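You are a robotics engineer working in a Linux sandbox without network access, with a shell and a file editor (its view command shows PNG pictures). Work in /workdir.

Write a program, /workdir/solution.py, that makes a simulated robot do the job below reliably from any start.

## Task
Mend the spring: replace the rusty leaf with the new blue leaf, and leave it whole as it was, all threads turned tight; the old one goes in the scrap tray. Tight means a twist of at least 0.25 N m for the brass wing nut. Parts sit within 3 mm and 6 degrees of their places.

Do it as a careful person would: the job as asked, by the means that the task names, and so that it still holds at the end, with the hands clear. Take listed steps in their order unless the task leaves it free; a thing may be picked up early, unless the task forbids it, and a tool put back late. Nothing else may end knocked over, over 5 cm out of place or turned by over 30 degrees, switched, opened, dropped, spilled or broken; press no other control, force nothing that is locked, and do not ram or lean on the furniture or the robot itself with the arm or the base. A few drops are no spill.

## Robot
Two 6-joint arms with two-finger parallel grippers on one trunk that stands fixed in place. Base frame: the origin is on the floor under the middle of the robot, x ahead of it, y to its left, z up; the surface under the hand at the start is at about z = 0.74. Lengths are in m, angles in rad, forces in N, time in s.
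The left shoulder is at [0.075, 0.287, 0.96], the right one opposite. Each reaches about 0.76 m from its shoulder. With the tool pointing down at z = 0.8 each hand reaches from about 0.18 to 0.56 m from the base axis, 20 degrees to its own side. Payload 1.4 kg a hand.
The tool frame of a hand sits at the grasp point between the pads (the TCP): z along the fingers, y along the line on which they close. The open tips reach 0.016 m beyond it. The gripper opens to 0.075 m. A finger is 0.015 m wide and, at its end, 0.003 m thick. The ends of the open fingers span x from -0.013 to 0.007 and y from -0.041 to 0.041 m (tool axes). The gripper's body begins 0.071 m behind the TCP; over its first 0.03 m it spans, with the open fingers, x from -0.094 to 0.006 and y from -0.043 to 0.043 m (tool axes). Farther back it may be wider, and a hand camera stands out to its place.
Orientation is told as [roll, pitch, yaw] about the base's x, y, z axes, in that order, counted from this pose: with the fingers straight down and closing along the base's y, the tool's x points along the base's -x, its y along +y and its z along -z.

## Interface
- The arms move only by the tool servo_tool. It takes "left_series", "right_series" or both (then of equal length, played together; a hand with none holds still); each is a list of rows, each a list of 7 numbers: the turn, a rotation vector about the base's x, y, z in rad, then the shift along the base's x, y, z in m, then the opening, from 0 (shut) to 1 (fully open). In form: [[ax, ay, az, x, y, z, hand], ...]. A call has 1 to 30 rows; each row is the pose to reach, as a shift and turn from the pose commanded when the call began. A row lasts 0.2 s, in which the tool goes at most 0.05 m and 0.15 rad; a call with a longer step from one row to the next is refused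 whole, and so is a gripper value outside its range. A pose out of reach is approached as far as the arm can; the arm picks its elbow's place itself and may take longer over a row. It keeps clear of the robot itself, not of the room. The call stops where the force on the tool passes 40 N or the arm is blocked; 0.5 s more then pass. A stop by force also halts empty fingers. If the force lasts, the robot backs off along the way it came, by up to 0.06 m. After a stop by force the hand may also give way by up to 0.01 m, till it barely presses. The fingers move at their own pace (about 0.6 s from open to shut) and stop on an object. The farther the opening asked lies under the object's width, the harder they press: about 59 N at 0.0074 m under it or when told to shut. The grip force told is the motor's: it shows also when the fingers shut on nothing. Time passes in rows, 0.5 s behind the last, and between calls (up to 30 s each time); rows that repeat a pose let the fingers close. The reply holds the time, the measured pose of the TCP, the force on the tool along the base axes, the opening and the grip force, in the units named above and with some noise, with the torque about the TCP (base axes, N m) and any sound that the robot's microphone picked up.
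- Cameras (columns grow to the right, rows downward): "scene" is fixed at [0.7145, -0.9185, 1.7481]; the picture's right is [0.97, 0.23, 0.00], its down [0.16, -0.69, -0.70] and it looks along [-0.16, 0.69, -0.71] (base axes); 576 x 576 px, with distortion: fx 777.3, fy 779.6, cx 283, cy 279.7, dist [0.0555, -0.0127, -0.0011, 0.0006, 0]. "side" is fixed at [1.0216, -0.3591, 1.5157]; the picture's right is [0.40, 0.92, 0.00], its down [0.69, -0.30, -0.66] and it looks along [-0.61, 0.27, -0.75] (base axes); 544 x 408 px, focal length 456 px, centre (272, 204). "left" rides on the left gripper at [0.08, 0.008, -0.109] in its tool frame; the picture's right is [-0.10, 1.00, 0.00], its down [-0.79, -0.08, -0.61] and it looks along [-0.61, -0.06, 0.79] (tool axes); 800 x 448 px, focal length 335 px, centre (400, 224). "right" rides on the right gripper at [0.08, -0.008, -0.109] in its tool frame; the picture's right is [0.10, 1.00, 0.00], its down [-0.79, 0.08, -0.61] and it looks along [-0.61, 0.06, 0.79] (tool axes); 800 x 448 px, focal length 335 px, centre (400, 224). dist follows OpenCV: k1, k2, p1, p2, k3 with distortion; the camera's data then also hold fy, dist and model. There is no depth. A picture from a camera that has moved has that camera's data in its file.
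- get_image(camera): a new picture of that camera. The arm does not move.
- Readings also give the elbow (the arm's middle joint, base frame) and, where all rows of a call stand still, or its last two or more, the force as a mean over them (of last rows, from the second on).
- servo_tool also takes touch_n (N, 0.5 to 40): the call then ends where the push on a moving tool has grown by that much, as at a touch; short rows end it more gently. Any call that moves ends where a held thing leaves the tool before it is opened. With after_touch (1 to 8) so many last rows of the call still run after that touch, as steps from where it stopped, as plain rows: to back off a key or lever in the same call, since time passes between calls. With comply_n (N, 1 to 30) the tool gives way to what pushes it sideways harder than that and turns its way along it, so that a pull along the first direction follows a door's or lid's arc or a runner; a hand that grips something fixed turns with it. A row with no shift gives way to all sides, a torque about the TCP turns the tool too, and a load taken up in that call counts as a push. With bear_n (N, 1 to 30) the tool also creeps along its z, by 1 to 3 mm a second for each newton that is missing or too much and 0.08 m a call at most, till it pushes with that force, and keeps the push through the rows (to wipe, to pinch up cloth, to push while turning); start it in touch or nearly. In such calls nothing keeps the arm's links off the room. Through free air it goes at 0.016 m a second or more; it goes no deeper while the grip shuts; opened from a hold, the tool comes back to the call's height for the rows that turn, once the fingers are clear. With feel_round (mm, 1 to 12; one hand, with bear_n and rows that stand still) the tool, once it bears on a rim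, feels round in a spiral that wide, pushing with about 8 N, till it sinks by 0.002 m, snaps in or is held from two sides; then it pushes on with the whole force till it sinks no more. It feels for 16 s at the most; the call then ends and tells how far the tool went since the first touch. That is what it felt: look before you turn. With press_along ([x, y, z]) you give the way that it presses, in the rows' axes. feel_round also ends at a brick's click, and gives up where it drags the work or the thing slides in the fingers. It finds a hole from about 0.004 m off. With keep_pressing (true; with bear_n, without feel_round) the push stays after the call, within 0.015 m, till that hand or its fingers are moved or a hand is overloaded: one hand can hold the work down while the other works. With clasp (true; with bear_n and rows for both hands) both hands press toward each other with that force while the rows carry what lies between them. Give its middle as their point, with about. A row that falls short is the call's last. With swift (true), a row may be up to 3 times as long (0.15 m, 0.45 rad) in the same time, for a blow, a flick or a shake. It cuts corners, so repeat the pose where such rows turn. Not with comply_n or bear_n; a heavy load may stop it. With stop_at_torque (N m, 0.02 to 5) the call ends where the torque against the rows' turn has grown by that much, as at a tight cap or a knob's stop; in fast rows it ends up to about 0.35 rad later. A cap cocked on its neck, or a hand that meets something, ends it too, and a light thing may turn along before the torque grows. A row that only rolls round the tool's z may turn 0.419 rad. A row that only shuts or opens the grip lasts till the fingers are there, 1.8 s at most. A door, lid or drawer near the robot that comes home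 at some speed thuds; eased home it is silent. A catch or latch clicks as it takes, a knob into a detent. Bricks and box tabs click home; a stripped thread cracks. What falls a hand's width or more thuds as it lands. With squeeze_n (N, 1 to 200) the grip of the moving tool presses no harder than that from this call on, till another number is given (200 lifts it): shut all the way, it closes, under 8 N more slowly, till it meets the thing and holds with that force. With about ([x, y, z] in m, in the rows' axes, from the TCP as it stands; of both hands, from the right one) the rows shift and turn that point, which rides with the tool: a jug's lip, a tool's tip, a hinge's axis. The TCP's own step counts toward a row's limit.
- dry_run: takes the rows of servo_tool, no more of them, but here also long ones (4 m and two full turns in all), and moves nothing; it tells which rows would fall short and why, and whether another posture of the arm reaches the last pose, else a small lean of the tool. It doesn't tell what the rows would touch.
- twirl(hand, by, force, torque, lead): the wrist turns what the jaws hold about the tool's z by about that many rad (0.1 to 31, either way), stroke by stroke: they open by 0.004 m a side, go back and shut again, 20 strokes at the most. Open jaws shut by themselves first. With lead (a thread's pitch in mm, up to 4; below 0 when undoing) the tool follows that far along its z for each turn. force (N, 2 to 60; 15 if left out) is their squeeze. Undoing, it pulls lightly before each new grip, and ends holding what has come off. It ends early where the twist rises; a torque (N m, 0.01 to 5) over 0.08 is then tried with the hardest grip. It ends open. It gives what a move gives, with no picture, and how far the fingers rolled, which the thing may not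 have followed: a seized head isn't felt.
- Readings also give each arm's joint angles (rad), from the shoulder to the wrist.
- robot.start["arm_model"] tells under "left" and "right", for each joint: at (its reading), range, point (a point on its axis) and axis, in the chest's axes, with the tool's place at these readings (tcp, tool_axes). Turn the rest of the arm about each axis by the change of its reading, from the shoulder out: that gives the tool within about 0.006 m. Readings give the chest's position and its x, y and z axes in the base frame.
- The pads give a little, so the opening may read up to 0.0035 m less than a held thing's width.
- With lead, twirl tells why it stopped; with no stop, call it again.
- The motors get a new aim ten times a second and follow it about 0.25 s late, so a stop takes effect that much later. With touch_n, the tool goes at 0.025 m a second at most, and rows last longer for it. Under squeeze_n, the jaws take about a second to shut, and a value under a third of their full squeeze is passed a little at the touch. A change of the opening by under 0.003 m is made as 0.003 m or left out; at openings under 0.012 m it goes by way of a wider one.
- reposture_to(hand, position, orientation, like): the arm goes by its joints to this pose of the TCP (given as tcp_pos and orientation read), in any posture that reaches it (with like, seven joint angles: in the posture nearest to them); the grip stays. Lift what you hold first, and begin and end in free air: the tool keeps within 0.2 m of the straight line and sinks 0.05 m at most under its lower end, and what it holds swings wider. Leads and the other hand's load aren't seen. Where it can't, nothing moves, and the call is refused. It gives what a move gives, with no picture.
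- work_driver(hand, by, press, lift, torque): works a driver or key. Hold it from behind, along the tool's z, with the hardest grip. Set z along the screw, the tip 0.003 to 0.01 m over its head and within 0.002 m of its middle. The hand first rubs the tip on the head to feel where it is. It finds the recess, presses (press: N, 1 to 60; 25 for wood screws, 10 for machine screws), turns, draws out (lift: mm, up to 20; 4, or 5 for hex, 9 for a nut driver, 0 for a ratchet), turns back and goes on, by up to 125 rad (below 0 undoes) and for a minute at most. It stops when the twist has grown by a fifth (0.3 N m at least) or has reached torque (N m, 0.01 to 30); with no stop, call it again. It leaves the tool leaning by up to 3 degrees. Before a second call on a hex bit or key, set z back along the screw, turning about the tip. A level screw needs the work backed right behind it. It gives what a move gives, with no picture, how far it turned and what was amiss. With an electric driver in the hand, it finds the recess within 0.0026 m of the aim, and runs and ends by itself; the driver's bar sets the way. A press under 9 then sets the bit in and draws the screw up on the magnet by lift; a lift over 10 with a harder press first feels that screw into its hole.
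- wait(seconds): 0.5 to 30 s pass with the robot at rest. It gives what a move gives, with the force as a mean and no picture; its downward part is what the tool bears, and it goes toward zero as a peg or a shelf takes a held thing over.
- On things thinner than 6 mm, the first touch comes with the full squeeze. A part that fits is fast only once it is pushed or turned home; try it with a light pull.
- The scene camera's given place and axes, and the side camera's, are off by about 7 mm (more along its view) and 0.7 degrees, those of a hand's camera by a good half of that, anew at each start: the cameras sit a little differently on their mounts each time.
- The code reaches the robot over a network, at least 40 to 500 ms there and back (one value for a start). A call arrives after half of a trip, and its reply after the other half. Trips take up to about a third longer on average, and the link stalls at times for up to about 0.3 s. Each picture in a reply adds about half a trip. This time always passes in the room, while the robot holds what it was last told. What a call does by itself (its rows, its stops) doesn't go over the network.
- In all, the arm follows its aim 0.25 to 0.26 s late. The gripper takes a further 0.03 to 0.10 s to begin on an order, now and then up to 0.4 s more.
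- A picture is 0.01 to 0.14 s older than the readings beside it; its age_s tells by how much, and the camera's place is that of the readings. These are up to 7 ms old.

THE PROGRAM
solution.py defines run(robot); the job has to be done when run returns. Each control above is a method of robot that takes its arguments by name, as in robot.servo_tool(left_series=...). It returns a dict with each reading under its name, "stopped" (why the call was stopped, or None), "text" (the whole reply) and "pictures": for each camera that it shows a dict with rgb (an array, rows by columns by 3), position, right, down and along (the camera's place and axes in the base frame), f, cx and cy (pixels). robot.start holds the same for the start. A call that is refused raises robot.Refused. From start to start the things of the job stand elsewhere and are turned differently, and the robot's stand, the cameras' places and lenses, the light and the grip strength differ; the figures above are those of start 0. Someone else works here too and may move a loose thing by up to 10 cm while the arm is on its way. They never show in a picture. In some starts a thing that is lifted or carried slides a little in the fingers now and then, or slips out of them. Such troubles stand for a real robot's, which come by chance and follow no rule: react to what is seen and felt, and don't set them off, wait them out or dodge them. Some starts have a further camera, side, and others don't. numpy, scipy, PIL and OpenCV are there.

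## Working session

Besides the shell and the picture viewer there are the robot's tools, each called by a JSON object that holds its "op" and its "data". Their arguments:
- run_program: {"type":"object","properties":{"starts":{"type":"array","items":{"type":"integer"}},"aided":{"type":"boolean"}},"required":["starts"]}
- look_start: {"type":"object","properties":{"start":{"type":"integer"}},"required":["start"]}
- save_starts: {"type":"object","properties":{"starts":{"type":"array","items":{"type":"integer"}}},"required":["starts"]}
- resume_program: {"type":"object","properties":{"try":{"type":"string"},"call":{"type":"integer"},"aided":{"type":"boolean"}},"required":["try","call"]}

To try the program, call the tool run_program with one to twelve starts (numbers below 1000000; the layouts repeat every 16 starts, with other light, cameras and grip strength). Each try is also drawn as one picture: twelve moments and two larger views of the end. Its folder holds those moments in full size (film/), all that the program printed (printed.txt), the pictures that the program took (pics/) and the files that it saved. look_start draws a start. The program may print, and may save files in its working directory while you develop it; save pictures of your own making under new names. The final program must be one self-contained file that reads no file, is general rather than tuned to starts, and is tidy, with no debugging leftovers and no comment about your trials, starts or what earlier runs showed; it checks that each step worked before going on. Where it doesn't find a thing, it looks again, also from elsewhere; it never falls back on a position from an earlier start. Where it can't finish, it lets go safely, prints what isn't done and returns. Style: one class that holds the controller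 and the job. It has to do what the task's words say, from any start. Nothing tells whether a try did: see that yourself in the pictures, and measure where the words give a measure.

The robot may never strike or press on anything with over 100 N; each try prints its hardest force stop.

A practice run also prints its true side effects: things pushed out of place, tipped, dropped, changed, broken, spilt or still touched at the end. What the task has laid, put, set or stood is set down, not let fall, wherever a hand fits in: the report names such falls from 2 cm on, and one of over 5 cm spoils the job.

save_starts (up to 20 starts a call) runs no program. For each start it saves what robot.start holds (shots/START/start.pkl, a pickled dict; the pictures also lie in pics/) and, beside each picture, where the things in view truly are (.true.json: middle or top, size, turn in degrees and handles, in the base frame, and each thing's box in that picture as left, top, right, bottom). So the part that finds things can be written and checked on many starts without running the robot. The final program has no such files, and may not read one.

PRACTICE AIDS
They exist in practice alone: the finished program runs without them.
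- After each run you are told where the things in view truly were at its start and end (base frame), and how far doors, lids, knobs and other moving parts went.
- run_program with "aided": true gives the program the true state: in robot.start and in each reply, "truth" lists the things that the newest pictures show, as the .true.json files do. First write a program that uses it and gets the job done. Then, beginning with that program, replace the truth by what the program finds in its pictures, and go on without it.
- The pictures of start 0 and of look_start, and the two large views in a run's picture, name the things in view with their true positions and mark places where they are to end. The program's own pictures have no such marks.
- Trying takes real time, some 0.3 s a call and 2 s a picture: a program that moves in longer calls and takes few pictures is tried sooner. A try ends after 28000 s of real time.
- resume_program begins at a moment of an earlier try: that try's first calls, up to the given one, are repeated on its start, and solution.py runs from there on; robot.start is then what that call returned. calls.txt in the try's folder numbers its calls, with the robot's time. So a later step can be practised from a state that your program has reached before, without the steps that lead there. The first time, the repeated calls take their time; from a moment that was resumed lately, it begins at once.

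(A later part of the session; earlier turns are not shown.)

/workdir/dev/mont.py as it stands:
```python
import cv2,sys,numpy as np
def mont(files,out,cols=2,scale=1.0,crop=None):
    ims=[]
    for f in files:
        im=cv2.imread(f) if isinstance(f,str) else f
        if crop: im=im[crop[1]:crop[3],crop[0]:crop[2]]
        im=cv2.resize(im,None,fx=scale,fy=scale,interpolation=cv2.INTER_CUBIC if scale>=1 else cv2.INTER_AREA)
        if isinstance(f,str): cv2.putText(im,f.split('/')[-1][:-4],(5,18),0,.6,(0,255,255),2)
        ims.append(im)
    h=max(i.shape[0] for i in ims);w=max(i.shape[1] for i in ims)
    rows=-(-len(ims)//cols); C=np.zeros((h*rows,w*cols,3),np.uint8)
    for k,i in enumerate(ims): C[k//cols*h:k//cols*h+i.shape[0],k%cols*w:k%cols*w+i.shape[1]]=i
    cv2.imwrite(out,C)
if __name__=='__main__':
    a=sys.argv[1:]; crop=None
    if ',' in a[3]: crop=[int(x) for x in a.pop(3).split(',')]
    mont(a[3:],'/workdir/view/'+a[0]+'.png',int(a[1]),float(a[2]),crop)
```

```bash
cd /workdir; cat dev/geo.py dev/edge.py dev/ba.py
```

```text
import numpy as np, cv2, pickle
from scipy.spatial.transform import Rotation as Rot
def rv(v): return Rot.from_rotvec(v).as_matrix()
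def lg(R): return Rot.from_matrix(R).as_rotvec()
def T(R=np.eye(3),p=(0,0,0)):
    M=np.eye(4);M[:3,:3]=R;M[:3,3]=p;return M
inv=np.linalg.inv
def ap(M,P): return P@M[:3,:3].T+M[:3,3]
def step(d): return T(rv(d[3:]),d[:3])
def camT(p): return T(Rot.from_matrix(np.array([p['right'],p['down'],p['along']]).T).as_matrix(),p['position'])
WOOD,GREEN,DARK,STEEL,RED,BRASS,RUST,BLUE,HAND,TIN=range(10)
def box(x0,x1,y0,y1,z0,z1):
    r=[(x0,y0),(x1,y0),(x1,y1),(x0,y1)]
    return np.array([[(x,y,z) for x,y in r] for z in(z0,z1)],float)
def cyl(r0,r1,z0,z1,n=16,ph=0):
    a=np.arange(n)*2*np.pi/n+ph
    return np.array([np.c_[r*np.cos(a),r*np.sin(a),np.full(n,z)] for r,z in((r0,z0),(r1,z1))])
def ext(poly,a,b,axis):
    return np.array([np.insert(np.array(poly,float),axis,c,axis=1) for c in(a,b)])
YA=np.array([[1,0,0],[0,0,1],[0,-1,0.]])
def leaf(P,half,top,mat,tip=True):
    n={85:2,130:4,165:5,223:7}[min((85,130,165,223),key=lambda h:abs(h-half))]
    us=np.r_[np.linspace(P['fa'],half-P['ch'],n+1),half];us=np.r_[-us[::-1],us]
    secs=[]
    for k,u in enumerate(us):
        w=P['tipw'] if tip and k in(0,len(us)-1) else P['lw']
        e=abs(u)-P['fa'];z=top-e*e/(2*P['Rc'])-P['c3']*(e/200)**3;sh=np.sign(u)*P['sk']*4*e/P['Rc']
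        secs.append([(u+sh,-w,z),(u+sh,w,z),(u-sh,w,z-P['th']),(u-sh,-w,z-P['th'])])
    secs=np.array(secs)
    return [(mat,secs[k:k+2]) for k in range(len(us)-1)]
P0=dict(L=235,W=35,h=4,bu=165,bv=26,br=7,bh=4,pu=20,pv=17,eu=205,ez=22,bw=13,bv0=20,bv1=25,bz=34,er=6,ev=28,
  cu=108,cw=10,cv=18.5,ct=2.5,cz0=48,cz1=93,cz2=101,cf=3.5,Rc=830,th=8,zmain=68,ch=14,tipw=10,hm=208,hl=165,hr=130,hs=85,arc=0,
  bolt_r=4,bolt_z=104,pz=84.5,pv0=-41,ph=18,pr=3,ptilt=.03,nr=10.3,nh=12,nz=92,wt=2.3,w0=9,w1=16,w2=24.5,w2z=12,w3z=22,w3=21,w4=15.5,wz=25,w0z=3,w5=8,w5z=13)
def fixture(P):
    out=[(GREEN,box(-P['L'],P['L'],-P['W'],P['W'],0,P['h'])),(GREEN,box(-P['pu'],P['pu'],-P['pv'],P['pv'],P['h'],P['zmain']-P['th']))]
    out.append((STEEL,cyl(P['bolt_r'],P['bolt_r'],P['zmain'],P['bolt_z'],12)))
    for su in(1,-1):
        for sv in(1,-1):
            m=np.array([su,sv,1])
            out.append((STEEL,cyl(P['br'],P['br'],P['h'],P['h']+P['bh'],6,np.pi/6)+m*[P['bu'],P['bv'],0]))
            out.append((GREEN,box(P['eu']-P['bw'],P['eu']+P['bw'],P['bv0'],P['bv1'],P['h'],P['bz'])*m))
            v0,v1=P['cv'],P['cv']+P['ct']; u0,u1=P['cu']-P['cw'],P['cu']+P['cw']
            out.append((STEEL,box(u0,u1,v0,v1,P['cz0'],P['cz1'])*m))
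            out.append((STEEL,ext([(v0,P['cz1']),(v1,P['cz1']),(v1+P['cf'],P['cz2']),(v0+P['cf'],P['cz2'])],u0,u1,0)*m))
        out.append((STEEL,cyl(P['er'],P['er'],-P['ev'],P['ev'],12)@YA.T+[su*P['eu'],0,P['ez']]))
    out+=leaf(P,P['hm'],P['zmain'],DARK,False)+leaf(P,P['hl'],P['zmain']+P['th'],DARK)
    return out
def pin(P):
    return [(RED,box(-P['hw'],P['hw'],0,P['ph'],-P['hw'],P['hw'])),(STEEL,cyl(P['pr'],P['pr'],P['ph'],66,12)@YA.T),(STEEL,cyl(P['pr'],1.5,66,70,12)@YA.T)]
def nut(P):
    w=[(P['w0'],P['w0z']),(P['w2'],P['w2z']),(P['w2'],P['w3z']),(P['w3'],P['wz']),(P['w4'],P['wz']),(P['w5'],P['w5z'])]
    return [(BRASS,cyl(P['nr'],P['nr'],0,P['nh'],20))]+[(BRASS,ext(w,-P['wt'],P['wt'],1)*[s,1,1]) for s in(1,-1)]
def moved(ps,M): return [(m,ap(M,v)) for m,v in ps]
def whole(P):
    o=fixture(P)+leaf(P,P['hr'],P['zmain']+2*P['th'],RUST)+leaf(P,P['hs'],P['zmain']+3*P['th'],DARK)+moved(nut(P),T(p=(0,0,P['nz'])))
    for s in(1,-1): o+=moved(pin(P),T(rv([P['ptilt'],0,0]),(s*P['cu'],P['pv0'],P['pz']-41*P['ptilt'])))
    return o
def verts(ps): return np.vstack([v.reshape(-1,3) for m,v in ps])
class Shape:
    def __init__(s,ps):
        s.V=verts(ps);N=[];D=[];first=[];mat=[];E=[];o=0
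        for m,v in ps:
            k=v.shape[1];c=v.reshape(-1,3).mean(0);f0=len(N);first.append(f0)
            for f in [v[0],v[1]]+[np.array([v[0,i],v[0,(i+1)%k],v[1,(i+1)%k],v[1,i]]) for i in range(k)]:
                g=f-f.mean(0);n=np.cross(g,np.roll(g,-1,0)).sum(0);n/=np.linalg.norm(n)
                if n@(f.mean(0)-c)<0:n=-n
                N.append(n);D.append(n@f.mean(0));mat.append(m)
            for i in range(k):
                j=(i+1)%k
                E+=[(o+i,o+j,f0,f0+2+i),(o+k+i,o+k+j,f0+1,f0+2+i),(o+j,o+k+j,f0+2+i,f0+2+j)]
            o+=2*k
        s.N=np.array(N);s.D=np.array(D);s.first=np.array(first);s.mat=np.array(mat);s.E=np.array(E)
        s.piece=np.searchsorted(s.first,np.arange(len(N)),'right')-1
    def cast(s,o,d):
        den=(d@s.N.T).astype(np.float32);den[np.abs(den)<1e-9]=1e-9
        t=(s.D-s.N@o).astype(np.float32)/den
        tin=np.where(den<0,t,-1e9);a=np.maximum.reduceat(tin,s.first,1);b=np.minimum.reduceat(np.where(den>0,t,1e9),s.first,1)
        a=np.where((a<b)&(a>0),a,np.inf);k=a.argmin(1);dep=a[np.arange(len(d)),k]
        face=np.where(s.piece==k[:,None],tin,-2e9).argmax(1)
        return dep,np.where(np.isfinite(dep),face,-1)
F,CX,CY=335.,399.5,223.5
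def proj(X): return X[...,:2]/X[...,2:]*F+[CX,CY]
def rays(p): return np.c_[(p-[CX,CY])/F,np.ones(len(p))]
def samples(S,M,gap=4.):
    """M: object->camera"""
    Mi=inv(M);o=Mi[:3,3];front=S.N@o>S.D;E=S.E
    f1,f2=front[E[:,2]],front[E[:,3]]
    E=E[(f1!=f2)|(f1&f2&((S.N[E[:,2]]*S.N[E[:,3]]).sum(1)<.75))]
    Vc=ap(M,S.V);E=E[(Vc[E[:,0],2]>20)&(Vc[E[:,1],2]>20)]
    a,b=proj(Vc[E[:,0]]),proj(Vc[E[:,1]]);L=np.linalg.norm(b-a,axis=1)
    n=np.minimum(np.round(L/gap),300).astype(int);e=np.repeat(np.arange(len(E)),n)
    t=(np.arange(len(e))-np.repeat(np.cumsum(n)-n,n)+.5)/n[e]
    X=Vc[E[e,0]]*(1-t[:,None])+Vc[E[e,1]]*t[:,None];p=proj(X)
    ok=(p>5).all(1)&(p<[794,442]).all(1);e,t,X,p=e[ok],t[ok],X[ok],p[ok]
    nn=((b-a)/np.maximum(L,1e-6)[:,None])[e]@[[0,1],[-1,0]]
    R=Mi[:3,:3].T
    d0,_=S.cast(o,rays(p)@R);ok=d0>X[:,2]-.7
    e,t,X,p,nn=e[ok],t[ok],X[ok],p[ok],nn[ok]
    da,fa=S.cast(o,rays(p-1.3*nn)@R);db,fb=S.cast(o,rays(p+1.3*nn)@R)
    ma,mb=np.where(fa<0,WOOD,S.mat[fa]),np.where(fb<0,WOOD,S.mat[fb])
    ok=(ma!=mb)|((ma!=WOOD)&((S.N[fa]*S.N[fb]).sum(1)<.75))
    c=np.flatnonzero(ok&(ma==mb))
    for sg in(-3.5,3.5):
        _,f=S.cast(o,rays(p[c]+sg*nn[c])@R);ok[c]&=(f>=0)&(S.mat[f]==ma[c])
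    return dict(i=E[e,0][ok],j=E[e,1][ok],t=t[ok],X=X[ok],p=p[ok],n=nn[ok],a=ma[ok],b=mb[ok])
def overlay(rgb,pts,s=2,crop=(0,0,800,448),col=(0,255,255),gamma=.7):
    x0,y0,x1,y1=crop
    c=(255*(rgb[y0:y1,x0:x1,::-1]/255.)**gamma).astype(np.uint8)
    c=cv2.resize(c,None,fx=s,fy=s,interpolation=cv2.INTER_CUBIC)
    for k,q in enumerate(pts):
        cv2.circle(c,tuple(int(v*16) for v in (q-[x0,y0]+.5)*s-.5),14,col if isinstance(col,tuple) else tuple(int(v) for v in col[k]),-1,cv2.LINE_AA,4)
    return c
def pics(run):
    L=pickle.load(open(run+'/log.pkl','rb'));out=[];last=None
    for d in L:
        if 'left_tcp_pos' in d:last=d
        for c,p in d.get('pictures',{}).items(): out.append((c,p,last,d))
    return out
def mmT(M): M=M.copy();M[:3,3]*=1000;return M
from geo import *
def feat(rgb): return np.sqrt(rgb.astype(np.float32)+4)*16
def profile(im,p,n,r):
    k=np.arange(-r-1,r+1.01,.5);t=n@[[0,1],[-1,0]]
    g=p[:,None]+k[None,:,None]*n[:,None]
    v=sum(cv2.remap(im,(g+s*t[:,None]).astype(np.float32),None,cv2.INTER_LINEAR,borderMode=cv2.BORDER_REPLICATE) for s in(-1.,0,1.))/3
    return k[2:-2],v[:,4:]-v[:,:-4]
def match(im,p,n,r,want=None,thr=7):
    k,g=profile(im,p,n,r)
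    m=np.linalg.norm(g,axis=2)
    if want is not None:
        c=(g*want[:,None]).sum(2);has=np.abs(want).sum(1)>0
        m=np.where(has[:,None]&(c<0),0,m)
    peak=(m[:,1:-1]>=m[:,:-2])&(m[:,1:-1]>m[:,2:])
    sc=np.where(peak,np.sqrt(m[:,1:-1])*np.exp(-.5*(k[1:-1]/(.7*r))**2),0)
    j=sc.argmax(1)+1;i=np.arange(len(p));a,b,c=m[i,j-1],m[i,j],m[i,j+1]
    off=k[j]+.25*(a-c)/np.minimum(a-2*b+c,-1e-6)
    return off,np.where(sc.max(1)>0,b,0)
def jac(X,n):
    # d(normal px)/d(camera-frame point)
    return F/X[:,2:]*np.c_[n,-(n*X[:,:2]).sum(1)/X[:,2]]
from edge import *
from grip2 import hand
from mont import mont
import json
np.set_printoptions(precision=2,suppress=True,linewidth=170)
G,mounts=pickle.load(open('G.pkl','rb'))
def Mtool(m): return step(mounts[m][1]*[1,1,1,.01,.01,.01])@inv(mounts[m][0])
def colour(rgb):
    f=np.log(cv2.GaussianBlur(rgb.astype(np.float32),(0,0),.8)+8)
    c=np.dstack([f[...,0]-f[...,1],f[...,2]-f[...,1],f.mean(2)]);s=c[::4,::4].reshape(-1,3)
    m=(s[:,0]>.02)&(s[:,0]<.26)&(s[:,1]<-.13)&(s[:,1]>-.36)&(s[:,2]>4.5)
    return c-(np.median(s[m],0) if m.sum()>300 else np.array([.12,-.24,4.85])).astype(np.float32)
def label(S,M,px):
    Mi=inv(M);d,f=S.cast(Mi[:3,3],rays(px)@Mi[:3,:3].T);return d,np.where(f<0,WOOD,S.mat[f])
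def handmask(m,sg,w):
    k=np.zeros((448,800),np.uint8)
    for _,v in hand(G,w,sg)+[(0,box(-80,2,-w/2-26,w/2+26,-90,-64))]: 
        X=ap(Mtool(m),v.reshape(-1,3));cv2.fillConvexPoly(k,cv2.convexHull(proj(X[X[:,2]>5]).round().astype(np.int32)),1)
    return cv2.dilate(k,np.ones((7,7)))>0
def classes(c,CM):
    L=[]
    for m in range(8):
        l=0
        for w,mu,C in CM[m]:
            A=np.linalg.cholesky(inv(C)).astype(np.float32);z=(c-mu.astype(np.float32))@A;l=l+w*np.prod(np.diag(A))*(1+(z*z).sum(2)/6)**-4.5
        L.append(l)
    L=np.array(L);return (L/(L.sum(0)+.05)).astype(np.float32)
rng=np.random.default_rng(0)
def coarse(S,M,L,mask,sig):
    s=samples(S,M,5);px=np.vstack([s['p']+k*s['n'] for k in(-7,-3,3,7)]);z0=np.tile(s['X'][:,2],4)
    d,m=label(S,M,px);X=rays(px)*np.where(np.isfinite(d),d,z0)[:,None]
    idx=np.concatenate([rng.permutation(np.flatnonzero(m==k))[:60] for k in np.unique(m)]);X,m=X[idx].astype(np.float32),m[idx]
    mu=np.zeros(6);C=np.diag(sig**2)
    for b,n in((9,4000),(6,1500),(4,1500),(3,1000),(2,1000),(1.5,1000),(1,1000)):
        D=rng.multivariate_normal(mu,C,n);R=rv(D[:,3:]).astype(np.float32);q=proj(X@R.transpose(0,2,1)+D[:,None,:3]).astype(np.float32);sc=-.5*((D/sig)**2).sum(1)*.002
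        for k in np.unique(m):
            B=cv2.GaussianBlur(np.where(mask,.3,L[k]).astype(np.float32),(0,0),b);sc=sc+cv2.remap(B,q[:,m==k].copy(),None,1,borderValue=.3).sum(1)/len(m)
        top=D[np.argsort(-sc)[:40]];mu=top[:15].mean(0);C=np.cov(top.T)*1.3+np.diag(sig**2)*1e-4
    return step(mu)@M,sc.max()
def usable(s,mask):
    q=s['p'].round().astype(int);ok=~mask[q[:,1],q[:,0]];return {k:v[ok] for k,v in s.items()}
def refine(S,M,f,mask,rads=(4,3,2,2)):
    for r in rads:
        s=usable(samples(S,M),mask);off,mag=match(f,s['p'],s['n'],r);j=jac(s['X'],s['n']);J=np.c_[j,np.cross(s['X'],j)];d=np.zeros(6)
        for _ in range(4):
            W=np.clip(mag/25,0,1)**2/(1+((off-J@d)/(.25*r))**2);d=np.linalg.solve(J.T@(J*W[:,None])+np.diag([.01]*3+[100]*3),J.T@(W*off))
        M=step(d)@M
    return M,((np.abs(off-J@d)<.8)&(mag>10)).mean()
def truthT(i):
    for c in('scene','left','side'):
        for t in json.load(open(f'../shots/{i}/pics/000_{c}.true.json'))['things']:
            if t['name']=='rusty leaf': return T(rv([0,0,-np.pi/4]),(t['centre'][0]*1e3,t['centre'][1]*1e3,740))
def gm(*a): return [(1/len(a),np.array(m),np.diag(np.array(s)**2)) for m,s in a]
if __name__=='__main__':
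    P=pickle.load(open('P1.pkl','rb'));P['hm']=222;S=Shape(whole(P))
    CM={WOOD:gm(((0,0,0),(.03,.04,.2))),GREEN:gm(((-.28,.1,-.65),(.1,.06,.3))),DARK:gm(((-.03,.22,-.75),(.07,.06,.3))),STEEL:gm(((-.12,.27,-.05),(.04,.05,.35))),RED:gm(((.9,.15,-.5),(.25,.1,.3))),BRASS:gm(((.25,-.7,-.7),(.1,.25,.4))),RUST:gm(((.45,-.2,-.55),(.12,.12,.3))),BLUE:gm(((-.5,.7,-.5),(.15,.15,.3)))}
    views=[]
    for c,p,l,d in pics('../runs/002_start8')[:16]: views.append((8,16,1,l['left_grip_width']*1e3,p))
    for i in range(16):
        st=pickle.load(open(f'../shots/{i}/start.pkl','rb'))
        for h,sg in(('left',1),('right',-1)): views.append((i,2*i+(sg<0),sg,75,st['pictures'][h]))
    out=[]
    for i,m,sg,w,p in views:
        M0=inv(mmT(camT(p)))@truthT(i);mask=handmask(m,sg,w)
        if len(usable(samples(S,M0),mask)['p'])<150: continue
        M,sc=coarse(S,M0,classes(colour(p['rgb']),CM),mask,np.array([8,8,8,.05,.05,.05]));M1=M
        M,q=refine(S,M,feat(p['rgb']),mask);D=M@inv(M0);E=M@inv(M1)
        print(i,sg,round(sc,2),round(q,2),D[:3,3],np.degrees(lg(D[:3,:3])),'ref',E[:3,3],np.degrees(lg(E[:3,:3])));out.append((i,m,sg,w,p,M,q))
    pickle.dump(out,open('views.pkl','wb'))
```

```bash
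cd /workdir; cat dev/grip2.py dev/kin.py dev/base.py dev/e2.py
```

```text
from grip import nominal
from edge import *
from mont import mont
np.set_printoptions(precision=2,suppress=True,linewidth=170)
G=dict(xf=6.5,zt=15.6,z1=2.,z2=-13.,z3=-35,z4=-54.,z5=-62.,xb0=-2.,xb1=-10.,xb2=-19.,xb3=-40.,xb4=-62,xb5=-75,yi0=0.,yi1=0.3,yi2=1,yi3=2.3,yi4=3.5,yi5=4.5,
 a0=3.,a1=4.5,a2=7.,a3=15.5,a4=24.5,a5=25.,b0=3.,b1=5,b2=8.,b3=18.5,b4=27,b5=26,xa=4.,xc=0.,zp=-62.,zq=-68.,yp=-33.,yq=25.,zr=-70.,xr=2.,yr=38.,xp=5.)
def hand(G,w,sg):
    out=[]
    for s,nm,xo in((-1,'a',G['xa']),(1,'b',G['xc'])):
        secs=[]
        for k in range(6):
            z=G['z%d'%k] if k else G['zt'];yi=G['yi%d'%k];yo=G[nm+str(k)];xb=G['xb%d'%k];x=G['xf']-.5 if k<2 else xo
            secs.append([(G['xf'],yi,z),(G['xf'],yo-(.5 if k<2 or s<0 else 3),z),(x,yo,z),(xb,yi+.2,z),(xb,yi,z)])
        secs=(np.array(secs,float)+[0,w/2,0])*[1,s*sg,1]
        out+=[(HAND,secs[k:k+2]) for k in range(5)]
    out.append((HAND,(box(-60,G['xp'],G['yp'],G['yq'],G['zq'],G['zp'])+[0,w/2,0])*[1,sg,1]))
    out.append((HAND,box(-80,G['xr'],-G['yr'],G['yr'],-100,G['zr'])))
    return out
if __name__=='__main__':
    views=[];mounts=[]
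    for i in range(36):
        st=pickle.load(open(f'../shots/{i}/start.pkl','rb'))
        for h,sg in(('left',1),('right',-1)):
            N=T(Rot.from_matrix([[-0.09735*sg,-0.7871,-0.6091],[0.99525,-0.077*sg,-0.0595*sg],[0,-0.612,0.79086]]).as_matrix(),(80,7.76*sg,-109.5))
            mounts.append([N,np.zeros(6)]);views.append((len(mounts)-1,sg,st[h+'_grip_width']*1e3,st['pictures'][h]['rgb'],1.))
    for run,s,sl in(('003_start10',10,slice(0,4)),('002_start8',8,slice(15,18))):
        for c,p,l,d in pics('../runs/'+run)[sl]: views.append((2*s,1,l['left_grip_width']*1e3,p['rgb'],4.))
    fs=[feat(v[3]) for v in views]
    def Mof(m): return step(mounts[m][1]*[1,1,1,.01,.01,.01])@inv(mounts[m][0])
    def sil(S,M):
        s=samples(S,M,3);ok=((s['a']==WOOD)^(s['b']==WOOD))&(s['p'][:,1]<425);s={k:v[ok] for k,v in s.items()}
        s['n']=s['n']*np.where(s['a']==WOOD,-1,1)[:,None];return s
    def coarse(k):
        m,sg,w,rgb,_=views[k];f=fs[k];mounts[m][1][:]=0
        S=Shape(hand(G,w,sg));s=sil(S,Mof(m));dark=np.clip((f.mean(2)-135)/25,0,1)
        col=cv2.GaussianBlur(np.log(rgb+8.),(0,0),1);dark=np.maximum(dark,np.clip((col[...,1]-(col[...,0]+col[...,2])/2-.05)/.1,0,1)).astype(np.float32)
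        best=np.zeros(3)
        for span,b in((12,5),(3,2),(1,1)):
            B=cv2.GaussianBlur(dark,(0,0),b);g=best+np.stack(np.meshgrid(*[np.linspace(-span,span,13)]*3),-1).reshape(-1,3)*[.8,.8,1.5]
            q=proj(s['X'][None]+g[:,None]).astype(np.float32)
            sc=(cv2.remap(B,(q+b*1.5*s['n']).astype(np.float32),None,1)-cv2.remap(B,(q-b*1.5*s['n']).astype(np.float32),None,1)).mean(1);best=g[sc.argmax()]
        mounts[m][1][:3]=best
    keys=[k for k in G if k not in('yi0','z1','z3','xf','zt')];G0=dict(G)
    def ba(sel,rads):
      for it,r in enumerate(rads):
        n=len(keys)+6*72;H=np.zeros((n,n));b=np.zeros(n);rs=[]
        for k_ in sel:
            m,sg,w,rgb,wt=views[k_];f=fs[k_]
            ps=hand(G,w,sg);S=Shape(ps);M=Mof(m);s=sil(S,M)
            off,mag=match(f,s['p'],s['n'],r,np.ones((len(s['p']),3)));j=jac(s['X'],s['n'])
            cols=[]
            for k in keys:
                dV=verts(hand({**G,k:G[k]+1},w,sg))-S.V;dX=(dV[s['i']]*(1-s['t'][:,None])+dV[s['j']]*s['t'][:,None])@M[:3,:3].T;cols.append((j*dX).sum(1))
            J=np.c_[np.array(cols).T,j,np.cross(s['X'],j)*.01];W=wt*(mag>25)/(1+(off/(.3*r))**2)*min(1,(2/r)**2)
            idx=np.r_[np.arange(len(keys)),len(keys)+6*m+np.arange(6)];H[np.ix_(idx,idx)]+=J.T@(J*W[:,None]);b[idx]+=J.T@(W*off);rs.append(np.median(np.abs(off[mag>25])))
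        x=np.r_[[G[k]-G0[k] for k in keys],np.concatenate([m[1] for m in mounts])];pr=1/np.r_[np.full(len(keys),3.),np.tile([2.5,2.5,4,.45,.45,.45],72)]**2
        d=np.linalg.solve(H+np.diag(pr),b-pr*x)
        for k,v in zip(keys,d):G[k]+=v
        for m in range(72):mounts[m][1]+=d[len(keys)+6*m:][:6]
        print(it,np.mean(rs),np.max(rs))
    coarse(72);ba(range(72,76),(12,12,8,8,6,4,4,3,2,2))
    for k in range(72):
        if k!=20: coarse(k)
    coarse(76);ba(range(79),(6,5,5,4,4,3,3,3,2,2,2,2))
    print({k:round(float(v),1) for k,v in G.items()});A=np.array([m[1] for m in mounts]);print(A.mean(0),A.std(0),A[::2].mean(0),A[1::2].mean(0),np.abs(A).max(0));print(A[16],A[20])
    pickle.dump((G,mounts),open('G.pkl','wb'))
    mont([overlay(views[k][3],sil(Shape(hand(G,views[k][2],views[k][1])),Mof(views[k][0]))['p'],1.5,(140,170,700,448)) for k in(72,75,78,21,25,13)],'../view/a.png',2)
import numpy as np, pickle
from scipy.spatial.transform import Rotation as Rot
R0=np.diag([-1.,1,-1])
def rv(v): return Rot.from_rotvec(v).as_matrix()
def rpy(o): return Rot.from_euler('xyz',o).as_matrix()@R0
def T(R,p):
    M=np.eye(4);M[:3,:3]=R;M[:3,3]=p;return M
class Arm:
    def __init__(s,start,hand):
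        m=start['arm_model'][hand]; idx=[0,1,3,4,5,6]
        s.at=np.array(m['at'])[idx]; s.rng=np.array(m['range'])[idx]
        c=np.array(start['chest position'])
        s.pt=np.array(m['point'])[idx]+c; s.ax=np.array(m['axis'])[idx]; s.ax/=np.linalg.norm(s.ax,axis=1)[:,None]
        s.T0=T(Rot.from_matrix(np.array(m['tool_axes']).T).as_matrix(),np.array(m['tcp'])+c)
    def fk(s,q,full=False):
        M=np.eye(4);P=[];A=[]
        for i in range(6):
            P.append(M[:3,:3]@s.pt[i]+M[:3,3]);A.append(M[:3,:3]@s.ax[i])
            R=rv(s.ax[i]*(q[i]-s.at[i])); M=M@T(R,s.pt[i]-R@s.pt[i])
        M=M@s.T0
        if not full: return M
        P=np.array(P);A=np.array(A)
        J=np.vstack([np.cross(A,M[:3,3]-P).T,A.T])
        return M,J,P,A
    def ik(s,G,q=None):
        q=s.at.copy() if q is None else q.copy()
        for it in range(100):
            M,J,_,_=s.fk(q,True)
            e=np.r_[G[:3,3]-M[:3,3],Rot.from_matrix(G[:3,:3]@M[:3,:3].T).as_rotvec()]
            W=np.diag([1,1,1,.3,.3,.3]);J=W@J;e=W@e
            if np.linalg.norm(e)<1e-5:break
            d=np.linalg.solve(J.T@J+1e-4*np.eye(6),J.T@e)
            q=np.clip(q+d*min(1,.3/np.abs(d).max()),s.rng[:,0],s.rng[:,1])
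        return q,np.linalg.norm(e)
def tool(yaw,lean=0):
    return rv([0,0,np.radians(yaw)])@rv([0,-np.radians(lean),0])@R0
if __name__=='__main__':
    np.set_printoptions(precision=2,suppress=True,linewidth=150)
    st=pickle.load(open('../shots/0/start.pkl','rb'))
    A={h:Arm(st,h) for h in('left','right')}
    u=np.array([.7071,-.7071,0]);v=np.array([.7071,.7071,0])
    for c in [(0.47,0.046),(0.47,0.258),(0.4,0.258),(0.4,0.117),(0.435,0.152)]:
        c=np.array([*c,0.74]);print('==',c)
        for name,p,yaw in [('nut',c+[0,0,.105],-45),('nut',c+[0,0,.105],45),('nut',c+[0,0,.105],-135),('nuthi',c+[0,0,.2],-45),('pinL',c-.108*u-.033*v+[0,0,.084],45),('pinR',c+.108*u-.033*v+[0,0,.084],45),('pinRout',c+.108*u-.1*v+[0,0,.084],45),('tray',c+.27*u-.135*v+[0,0,.025],-45)]:
            out=[]
            for h in A:
                ok=[]
                for lean in (-20,-10,0,10,20,30,40):
                    q,e=A[h].ik(T(tool(yaw,lean),p))
                    ok.append('%5.2f'%q[2] if e<1e-3 else '    -')
                out.append(h+' '+' '.join(ok))
            print('%-8s %4d'%(name,yaw),' | '.join(out))
import numpy as np, pickle, os, sys, time
from scipy.spatial.transform import Rotation as Rot
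np.set_printoptions(precision=4,suppress=True,linewidth=170)
R0=np.diag([-1.,1,-1])
def rv(v): return Rot.from_rotvec(v).as_matrix()
def lg(R): return Rot.from_matrix(R).as_rotvec()
def rpy(o): return Rot.from_euler('xyz',o).as_matrix()@R0
def tool(yaw,lean=0,side=0): return rv([0,0,np.radians(yaw)])@rv([0,-np.radians(lean),0])@rv([np.radians(side),0,0])@R0
U=np.array([.70711,-.70711,0]);V=np.array([.70711,.70711,0]);Z=np.array([0,0,1.])
class X:
    def __init__(s,robot):
        s.r=robot; s.last=robot.start; s.log=[]
        s.cmd={h:s.pose(h) for h in('left','right')}
        s.open={h:min(1,s.last[h+'_grip_width']/.075) for h in('left','right')}
    def pose(s,h): return np.array(s.last[h+'_tcp_pos']),rpy(s.last[h+'_orientation'])
    def call(s,name,tag='',**k):
        r=getattr(s.r,name)(**k)
        if 'left_tcp_pos' in r: s.last=r
        d={a:b for a,b in r.items() if a not in('arm_model',)}
        d['_name']=name;d['_args']=k;d['_tag']=tag;d['_cmd']=dict(s.cmd)
        s.log.append(d); return r
    def go(s,h,p,R=None,op=None,step=.03,astep=.12,hold=0,tag='',**k):
        p0,Ra=s.cmd[h]; R=Ra if R is None else R
        if op is not None: s.open[h]=op
        d=p-p0; w=lg(R@Ra.T)
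        n=max(1,int(np.ceil(max(np.linalg.norm(d)/step,np.linalg.norm(w)/astep))))
        if n+hold>30:
            s.go(h,p0+d/2,rv(w/2)@Ra,None,step,astep,**k); return s.go(h,p,R,None,step,astep,hold,tag,**k)
        rows=[[*(w*min(1,i/n)),*(d*min(1,i/n)),s.open[h]] for i in range(1,n+1+hold)]
        rows=[[float(x) for x in r] for r in rows]
        s.cmd[h]=(p,R)
        r=s.call('servo_tool',tag,**{h+'_series':rows},**k)
        pm,Rm=s.pose(h)
        print(tag,h,'t',r['time'],'err mm',((pm-p)*1e3).round(1),'deg',np.degrees(lg(Rm@R.T)).round(2),'F',r[h+'_force'],'w',r[h+'_grip_width'],r['stopped'],list(r.get('pictures',{})))
        return r
    def pic(s,c,tag=''): return s.call('get_image',tag,camera=c)
    def save(s): pickle.dump(s.log,open('log.pkl','wb'))
def truth(r,name): return [t for t in r['truth'] if t['name']==name]
def run(robot):
    x=X(robot)
    try:
        # plain wood behind the fingers
        x.go('left',np.array([.33,.5,.98]),tool(30,0),tag='a')
        x.go('left',np.array([.3,.52,.85]),tool(40,-15),tag='a',hold=2)
        for op in (1,.75,.5,.25,.0):
            x.go('left',x.cmd['left'][0],op=op,hold=4,tag='op'); x.pic('left','op')
        x.go('left',np.array([.33,.5,.98]),tool(30,0),op=.5,tag='a')
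        x.go('right',np.array([.34,-.1,1.0]),tool(90,20),tag='b')
        x.go('left',np.array([.33,.1,.93]),tool(0,0),tag='c',hold=2)
        x.pic('right','look')
        x.go('left',np.array([.33,.1,.93]),tool(-60,0),tag='c',hold=2)
        x.pic('right','look')
        x.go('left',np.array([.33,.1,.93]),tool(30,0),tag='c',hold=2)
        x.pic('right','look');x.pic('scene');x.pic('side')
        # small steps
        x.go('left',np.array([.35,.2,.93]),tool(-45,0),tag='c',hold=2)
        p=x.cmd['left'][0]
        for ax in range(3):
            for k in (1,2,3,4,5,6,5,4,3,2,1,0):
                x.go('left',p+np.eye(3)[ax]*k*.001,tag='s%d %d'%(ax,k))
    finally: x.save()
```

View /workdir/start0/pics/000_scene.png

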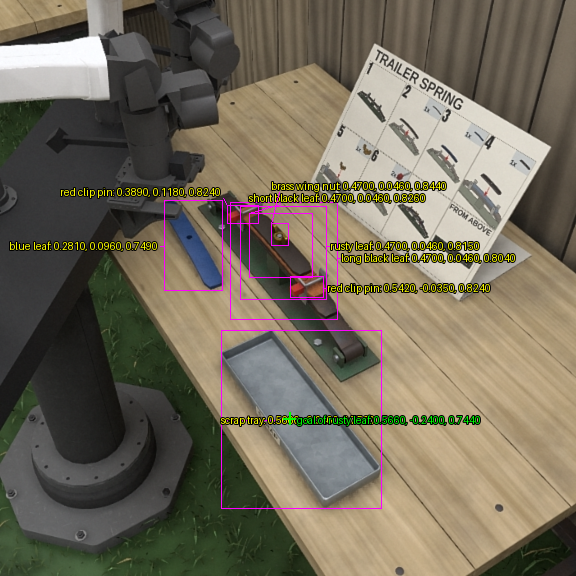

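View /workdir/start0/pics/000_side.png

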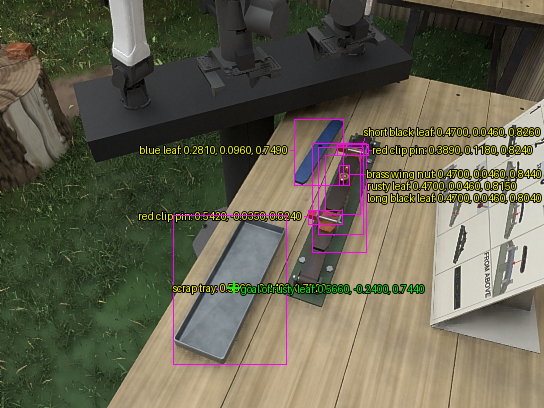

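View /workdir/start0/pics/000_left.png

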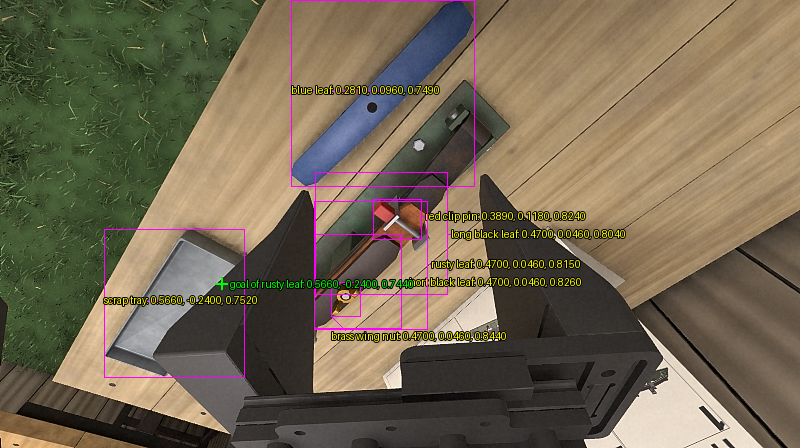

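```bash
cd /workdir; cat dev/top.py dev/mont.py; ls view; python3 -c "
import pickle,numpy as np
P=pickle.load(open('dev/P3.pkl','rb'));print({k:round(float(v),2) for k,v in P.items()})
st=pickle.load(open('shots/0/start.pkl','rb'));print(st.keys());print(st['text']);print(st['arm_model']);
for c,p in st['pictures'].items(): print(c,{k:v for k,v in p.items() if k!='rgb'})
"; cat shots/0/pics/000_scene.true.json
```

```text
from ba import *
def tr(i):
    seen={}
    for c in('scene','left','side','right'):
        for t in json.load(open(f'../shots/{i}/pics/000_{c}.true.json'))['things']: seen[t['name']]=t
    return seen
if __name__=='__main__':
  ims=[]
  for i in range(16):
    st=pickle.load(open(f'../shots/{i}/start.pkl','rb'));Fx=truthT(i)
    u,v=np.meshgrid(np.arange(-520,480,2.5),np.arange(380,-380,-2.5));W=ap(Fx,np.dstack([u,v,0*u]))
    p=st['pictures']['side'];X=ap(inv(mmT(camT(p))),W);q=(X[...,:2]/X[...,2:]*p['f']+[p['cx'],p['cy']]).astype(np.float32)
    im=cv2.remap(p['rgb'][:,:,::-1].copy(),q,None,1);px=lambda P:(np.c_[P[:,0]+520,380-P[:,1]]/2.5).astype(np.int32)
    S={**tr(i+16),**tr(i)}
    for n,c in(('leaflet',(255,255,255)),('blue leaf',(255,100,0)),('scrap tray',(200,200,0))):
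        if n in S:
            t=S[n];M=inv(Fx)@T(rv([0,0,np.radians(t['yaw'])]),np.array(t['centre'])*1e3);cv2.polylines(im,[px(ap(M,box(-1,1,-1,1,0,1)[0]*[t['size'][0]*500,t['size'][1]*500,0]))],1,c,1)
    cv2.polylines(im,[px(box(-255,255,-40,40,0,1)[0])],1,(0,255,0),1)
    a=np.linspace(0,6.3,60)
    for y,c in((300,(0,255,255)),(-300,(255,0,255))):
        for r in(180,490): cv2.polylines(im,[px(ap(inv(Fx),np.c_[60+r*np.cos(a),y+r*np.sin(a),0*a]))],0,c,1)
    cv2.polylines(im,[px(ap(inv(Fx),np.array([[130,-400,0],[130,400,0],[-100,400,0]])))],0,(0,0,255),1)
    cv2.line(im,(0,232),(400,232),(255,255,255),1)
    cv2.putText(im,str(i),(5,20),0,.7,(0,255,255),2);ims.append(im)
  mont(ims,'../view/a.png',4)
import cv2,sys,numpy as np
def mont(files,out,cols=2,scale=1.0,crop=None):
    ims=[]
    for f in files:
        im=cv2.imread(f) if isinstance(f,str) else f
        if crop: im=im[crop[1]:crop[3],crop[0]:crop[2]]
        im=cv2.resize(im,None,fx=scale,fy=scale,interpolation=cv2.INTER_CUBIC if scale>=1 else cv2.INTER_AREA)
        if isinstance(f,str): cv2.putText(im,f.split('/')[-1][:-4],(5,18),0,.6,(0,255,255),2)
        ims.append(im)
    h=max(i.shape[0] for i in ims);w=max(i.shape[1] for i in ims)
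    rows=-(-len(ims)//cols); C=np.zeros((h*rows,w*cols,3),np.uint8)
    for k,i in enumerate(ims): C[k//cols*h:k//cols*h+i.shape[0],k%cols*w:k%cols*w+i.shape[1]]=i
    cv2.imwrite(out,C)
if __name__=='__main__':
    a=sys.argv[1:]; crop=None
    if ',' in a[3]: crop=[int(x) for x in a.pop(3).split(',')]
    mont(a[3:],'/workdir/view/'+a[0]+'.png',int(a[1]),float(a[2]),crop)
a.png
b.png
c.png
scenes0.png
scenes1.png
scenes2.png
scenes3.png
{'L': 256.22, 'W': 40.19, 'h': 4.0, 'bu': 170.8, 'bv': 29.28, 'br': 6.48, 'bh': 7.26, 'pu': 21.86, 'pv': 14.22, 'eu': 223.56, 'ez': 20.61, 'bw': 12.7, 'bv0': 20.15, 'bv1': 25.8, 'bz': 31.59, 'er': 5.65, 'ev': 26.01, 'cu': 108.48, 'cw': 10.99, 'cv': 18.34, 'ct': 2.81, 'cz0': 48.71, 'cz1': 88.85, 'cz2': 97.14, 'cf': 2.5, 'Rc': 537.37, 'th': 8.0, 'zmain': 68.0, 'ch': 14.18, 'tipw': 11.17, 'hm': 225.4, 'hl': 165.57, 'hr': 130.0, 'hs': 85.29, 'arc': 0.0, 'bolt_r': 4.12, 'bolt_z': 105.42, 'pz': 83.7, 'pv0': -41.24, 'ph': 19.39, 'pr': 2.68, 'ptilt': 0.03, 'nr': 10.39, 'nh': 12.45, 'nz': 92.0, 'wt': 2.33, 'w0': 11.33, 'w1': 16.0, 'w2': 23.86, 'w2z': 9.6, 'w3z': 23.53, 'w3': 21.37, 'w4': 14.96, 'wz': 24.82, 'w0z': 4.27, 'w5': 8.71, 'w5z': 12.8, 'fa': 23.59, 'c3': -2.63, 'sk': 0.27, 'lw': 17.09, 'hw': 6.57}
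dict_keys(['stopped', 'text', 'time', 'left_tcp_pos', 'left_orientation', 'left_force', 'left_moment', 'left_grip_width', 'left_grasp_force', 'left_joint angles', 'left_elbow', 'right_tcp_pos', 'right_orientation', 'right_force', 'right_moment', 'right_grip_width', 'right_grasp_force', 'right_joint angles', 'right_elbow', 'chest position', 'chest axes', 'pictures', 'arm_model'])
time: 0.0
left_tcp_pos: [0.2551, 0.0966, 1.0121]
left_orientation: [-0.016, -0.002, -0.004]
left_force: [0.0, 0.1, -0.8]
left_moment: [0.02, -0.01, 0.02]
left_grip_width: 0.075
left_grasp_force: 0.2
left_joint angles: [0.7, 0.155, 0.0, 1.527, 1.445, 1.56, 0.696]
left_elbow: [0.1071, 0.261, 1.2211]
right_tcp_pos: [0.3016, -0.1368, 1.0121]
right_orientation: [-0.003, 0.012, 0.004]
right_force: [0.0, -0.6, -0.4]
right_moment: [-0.03, 0.01, 0.01]
right_grip_width: 0.075
right_grasp_force: 0.0
right_joint angles: [0.517, 0.237, 0.0, 1.433, 1.484, 1.567, 0.513]
right_elbow: [0.1321, -0.259, 1.2171]
chest position: [0.0002, 0.0001, 0.96]
chest axes: [[1.0, 0.0004, 0.0], [-0.0004, 1.0, 0.0], [0.0, 0.0, 1.0]]
{'left': {'at': [0.6997, 0.15621, 0.0, 1.52804, 1.44566, 1.55963, 0.69656], 'range': [[-2.58309, 3.01942], [-1.53589, 2.05949], [0.0, 0.0], [0.03491, 3.05433], [-1.53589, 1.53589], [0.03491, 3.10669], [-2.05949, 2.05949]], 'point': [[0.06, 0.3, -0.0409], [0.0753, 0.2871, 0.0], [0.0753, 0.2871, 0.0], [0.1067, 0.2607, 0.2608], [0.2981, 0.0995, 0.2927], [0.329, 0.0736, 0.2192], [0.2989, 0.0984, 0.1834]], 'axis': [[0.0, 0.0, -1.0], [0.6439, 0.7651, 0.0], [0.0, 0.0, 0.0], [0.6439, 0.7651, 0.0], [0.6439, 0.7651, 0.0], [0.765, -0.6439, 0.0118], [-0.0019, 0.0161, 0.9999]], 'slides': [False, False, False, False, False, False, False], 'tcp': [0.2551, 0.0965, 0.0523], 'tool_axes': [[-1.0, 0.0032, -0.0019], [0.0032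, 0.9999, -0.0161], [0.0019, -0.0161, -0.9999]]}, 'right': {'at': [0.51714, 0.23789, 0.0, 1.43292, 1.48353, 1.56696, 0.5133], 'range': [[-2.58309, 3.01942], [-1.53589, 2.05949], [0.0, 0.0], [0.03491, 3.05433], [-1.53589, 1.53589], [0.03491, 3.10669], [-2.05949, 2.05949]], 'point': [[0.06, -0.3, -0.0409], [0.0774, -0.2901, 0.0], [0.0774, -0.2901, 0.0], [0.1315, -0.2593, 0.2566], [0.3486, -0.1359, 0.2918], [0.3821, -0.1168, 0.2173], [0.3473, -0.1365, 0.1825]], 'axis': [[0.0, 0.0, 1.0], [-0.4943, 0.8693, 0.0], [0.0, 0.0, 0.0], [-0.4943, 0.8693, 0.0], [-0.4943, 0.8693, 0.0], [-0.8692, -0.4943, 0.0128], [-0.013, -0.003, -0.9999]], 'slides': [False, False, False, False, False, False, False], 'tcp': [0.3016, -0.137, 0.0521], 'tool_axes': [[-0.9999, -0.0037, 0.013], [-0.0038, 1.0, -0.003], [-0.013, -0.003, -0.9999]]}}
scene {'position': array([ 0.7145, -0.9185,  1.7481]), 'right': array([0.9735, 0.2287, 0.    ]), 'down': array([ 0.1624, -0.6914, -0.704 ]), 'along': array([-0.161 ,  0.6854, -0.7102]), 'f': 777.3, 'cx': 283.0, 'cy': 279.7, 'fy': 779.6, 'dist': array([ 0.0555, -0.0127, -0.0011,  0.0006,  0.    ]), 'model': 'radial', 'age_s': 0.033}
right {'position': array([ 0.2233, -0.1442,  1.123 ]), 'right': array([-0.1016,  0.9948, -0.0017]), 'down': array([0.7942, 0.0821, 0.6021]), 'along': array([ 0.5991,  0.0599, -0.7984]), 'f': 335.0, 'cx': 400.0, 'cy': 224.0, 'age_s': 0.021}
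left {'position': array([0.1751, 0.1062, 1.1215]), 'right': array([ 0.1002,  0.9948, -0.0158]), 'down': array([ 0.7853, -0.0693,  0.6152]), 'along': array([ 0.6109, -0.0741, -0.7882]), 'f': 335.0, 'cx': 400.0, 'cy': 224.0, 'age_s': 0.039}
side {'position': array([ 1.0216, -0.3591,  1.5157]), 'right': array([0.402 , 0.9157, 0.    ]), 'down': array([ 0.6856, -0.301 , -0.6629]), 'along': array([-0.607 ,  0.2665, -0.7487]), 'f': 455.8, 'cx': 272.0, 'cy': 204.0, 'age_s': 0.029}
{"time_s": 0.0, "things": [{"name": "long black leaf", "centre": [0.47, 0.046, 0.804], "size": [0.33, 0.035, 0.025], "yaw": -45.0, "tilt": 0, "foot_top_z": [0.791, 0.816], "box": [230, 202, 337, 319]}, {"name": "blue leaf", "centre": [0.281, 0.096, 0.749], "size": [0.26, 0.035, 0.017], "yaw": -50.0, "tilt": 0, "foot_top_z": [0.74, 0.757], "box": [164, 200, 222, 290]}, {"name": "short black leaf", "centre": [0.47, 0.046, 0.826], "size": [0.17, 0.035, 0.011], "yaw": -45.0, "tilt": 0, "foot_top_z": [0.821, 0.832], "box": [249, 213, 312, 277]}, {"name": "red clip pin", "centre": [0.389, 0.118, 0.824], "size": [0.014, 0.014, 0.07], "yaw": -45.0, "tilt": 92, "foot_top_z": [0.816, 0.832], "box": [227, 205, 258, 223]}, {"name": "red clip pin", "centre": [0.542, -0.035, 0.824], "size": [0.014, 0.014, 0.07], "yaw": -45.0, "tilt": 92, "foot_top_z": [0.816, 0.832], "box": [290, 276, 323, 297]}, {"name": "brass wing nut", "centre": [0.47, 0.046, 0.844], "size": [0.049, 0.021, 0.025], "yaw": -45.0, "tilt": 0, "foot_top_z": [0.832, 0.857], "box": [271, 223, 288, 245]}, {"name": "rusty leaf", "centre": [0.47, 0.046, 0.815], "size": [0.26, 0.035, 0.017], "yaw": -45.0, "tilt": 0, "foot_top_z": [0.807, 0.824], "box": [240, 206, 326, 299]}, {"name": "scrap", "top": [0.566, -0.24, 0.744], "size": [0.304, 0.094], "yaw": -45.0},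 {"name": "scrap tray", "centre": [0.566, -0.24, 0.752], "size": [0.31, 0.1, 0.025], "yaw": -45.0, "tilt": 0, "foot_top_z": [0.74, 0.765], "box": [221, 330, 381, 508]}]}
```

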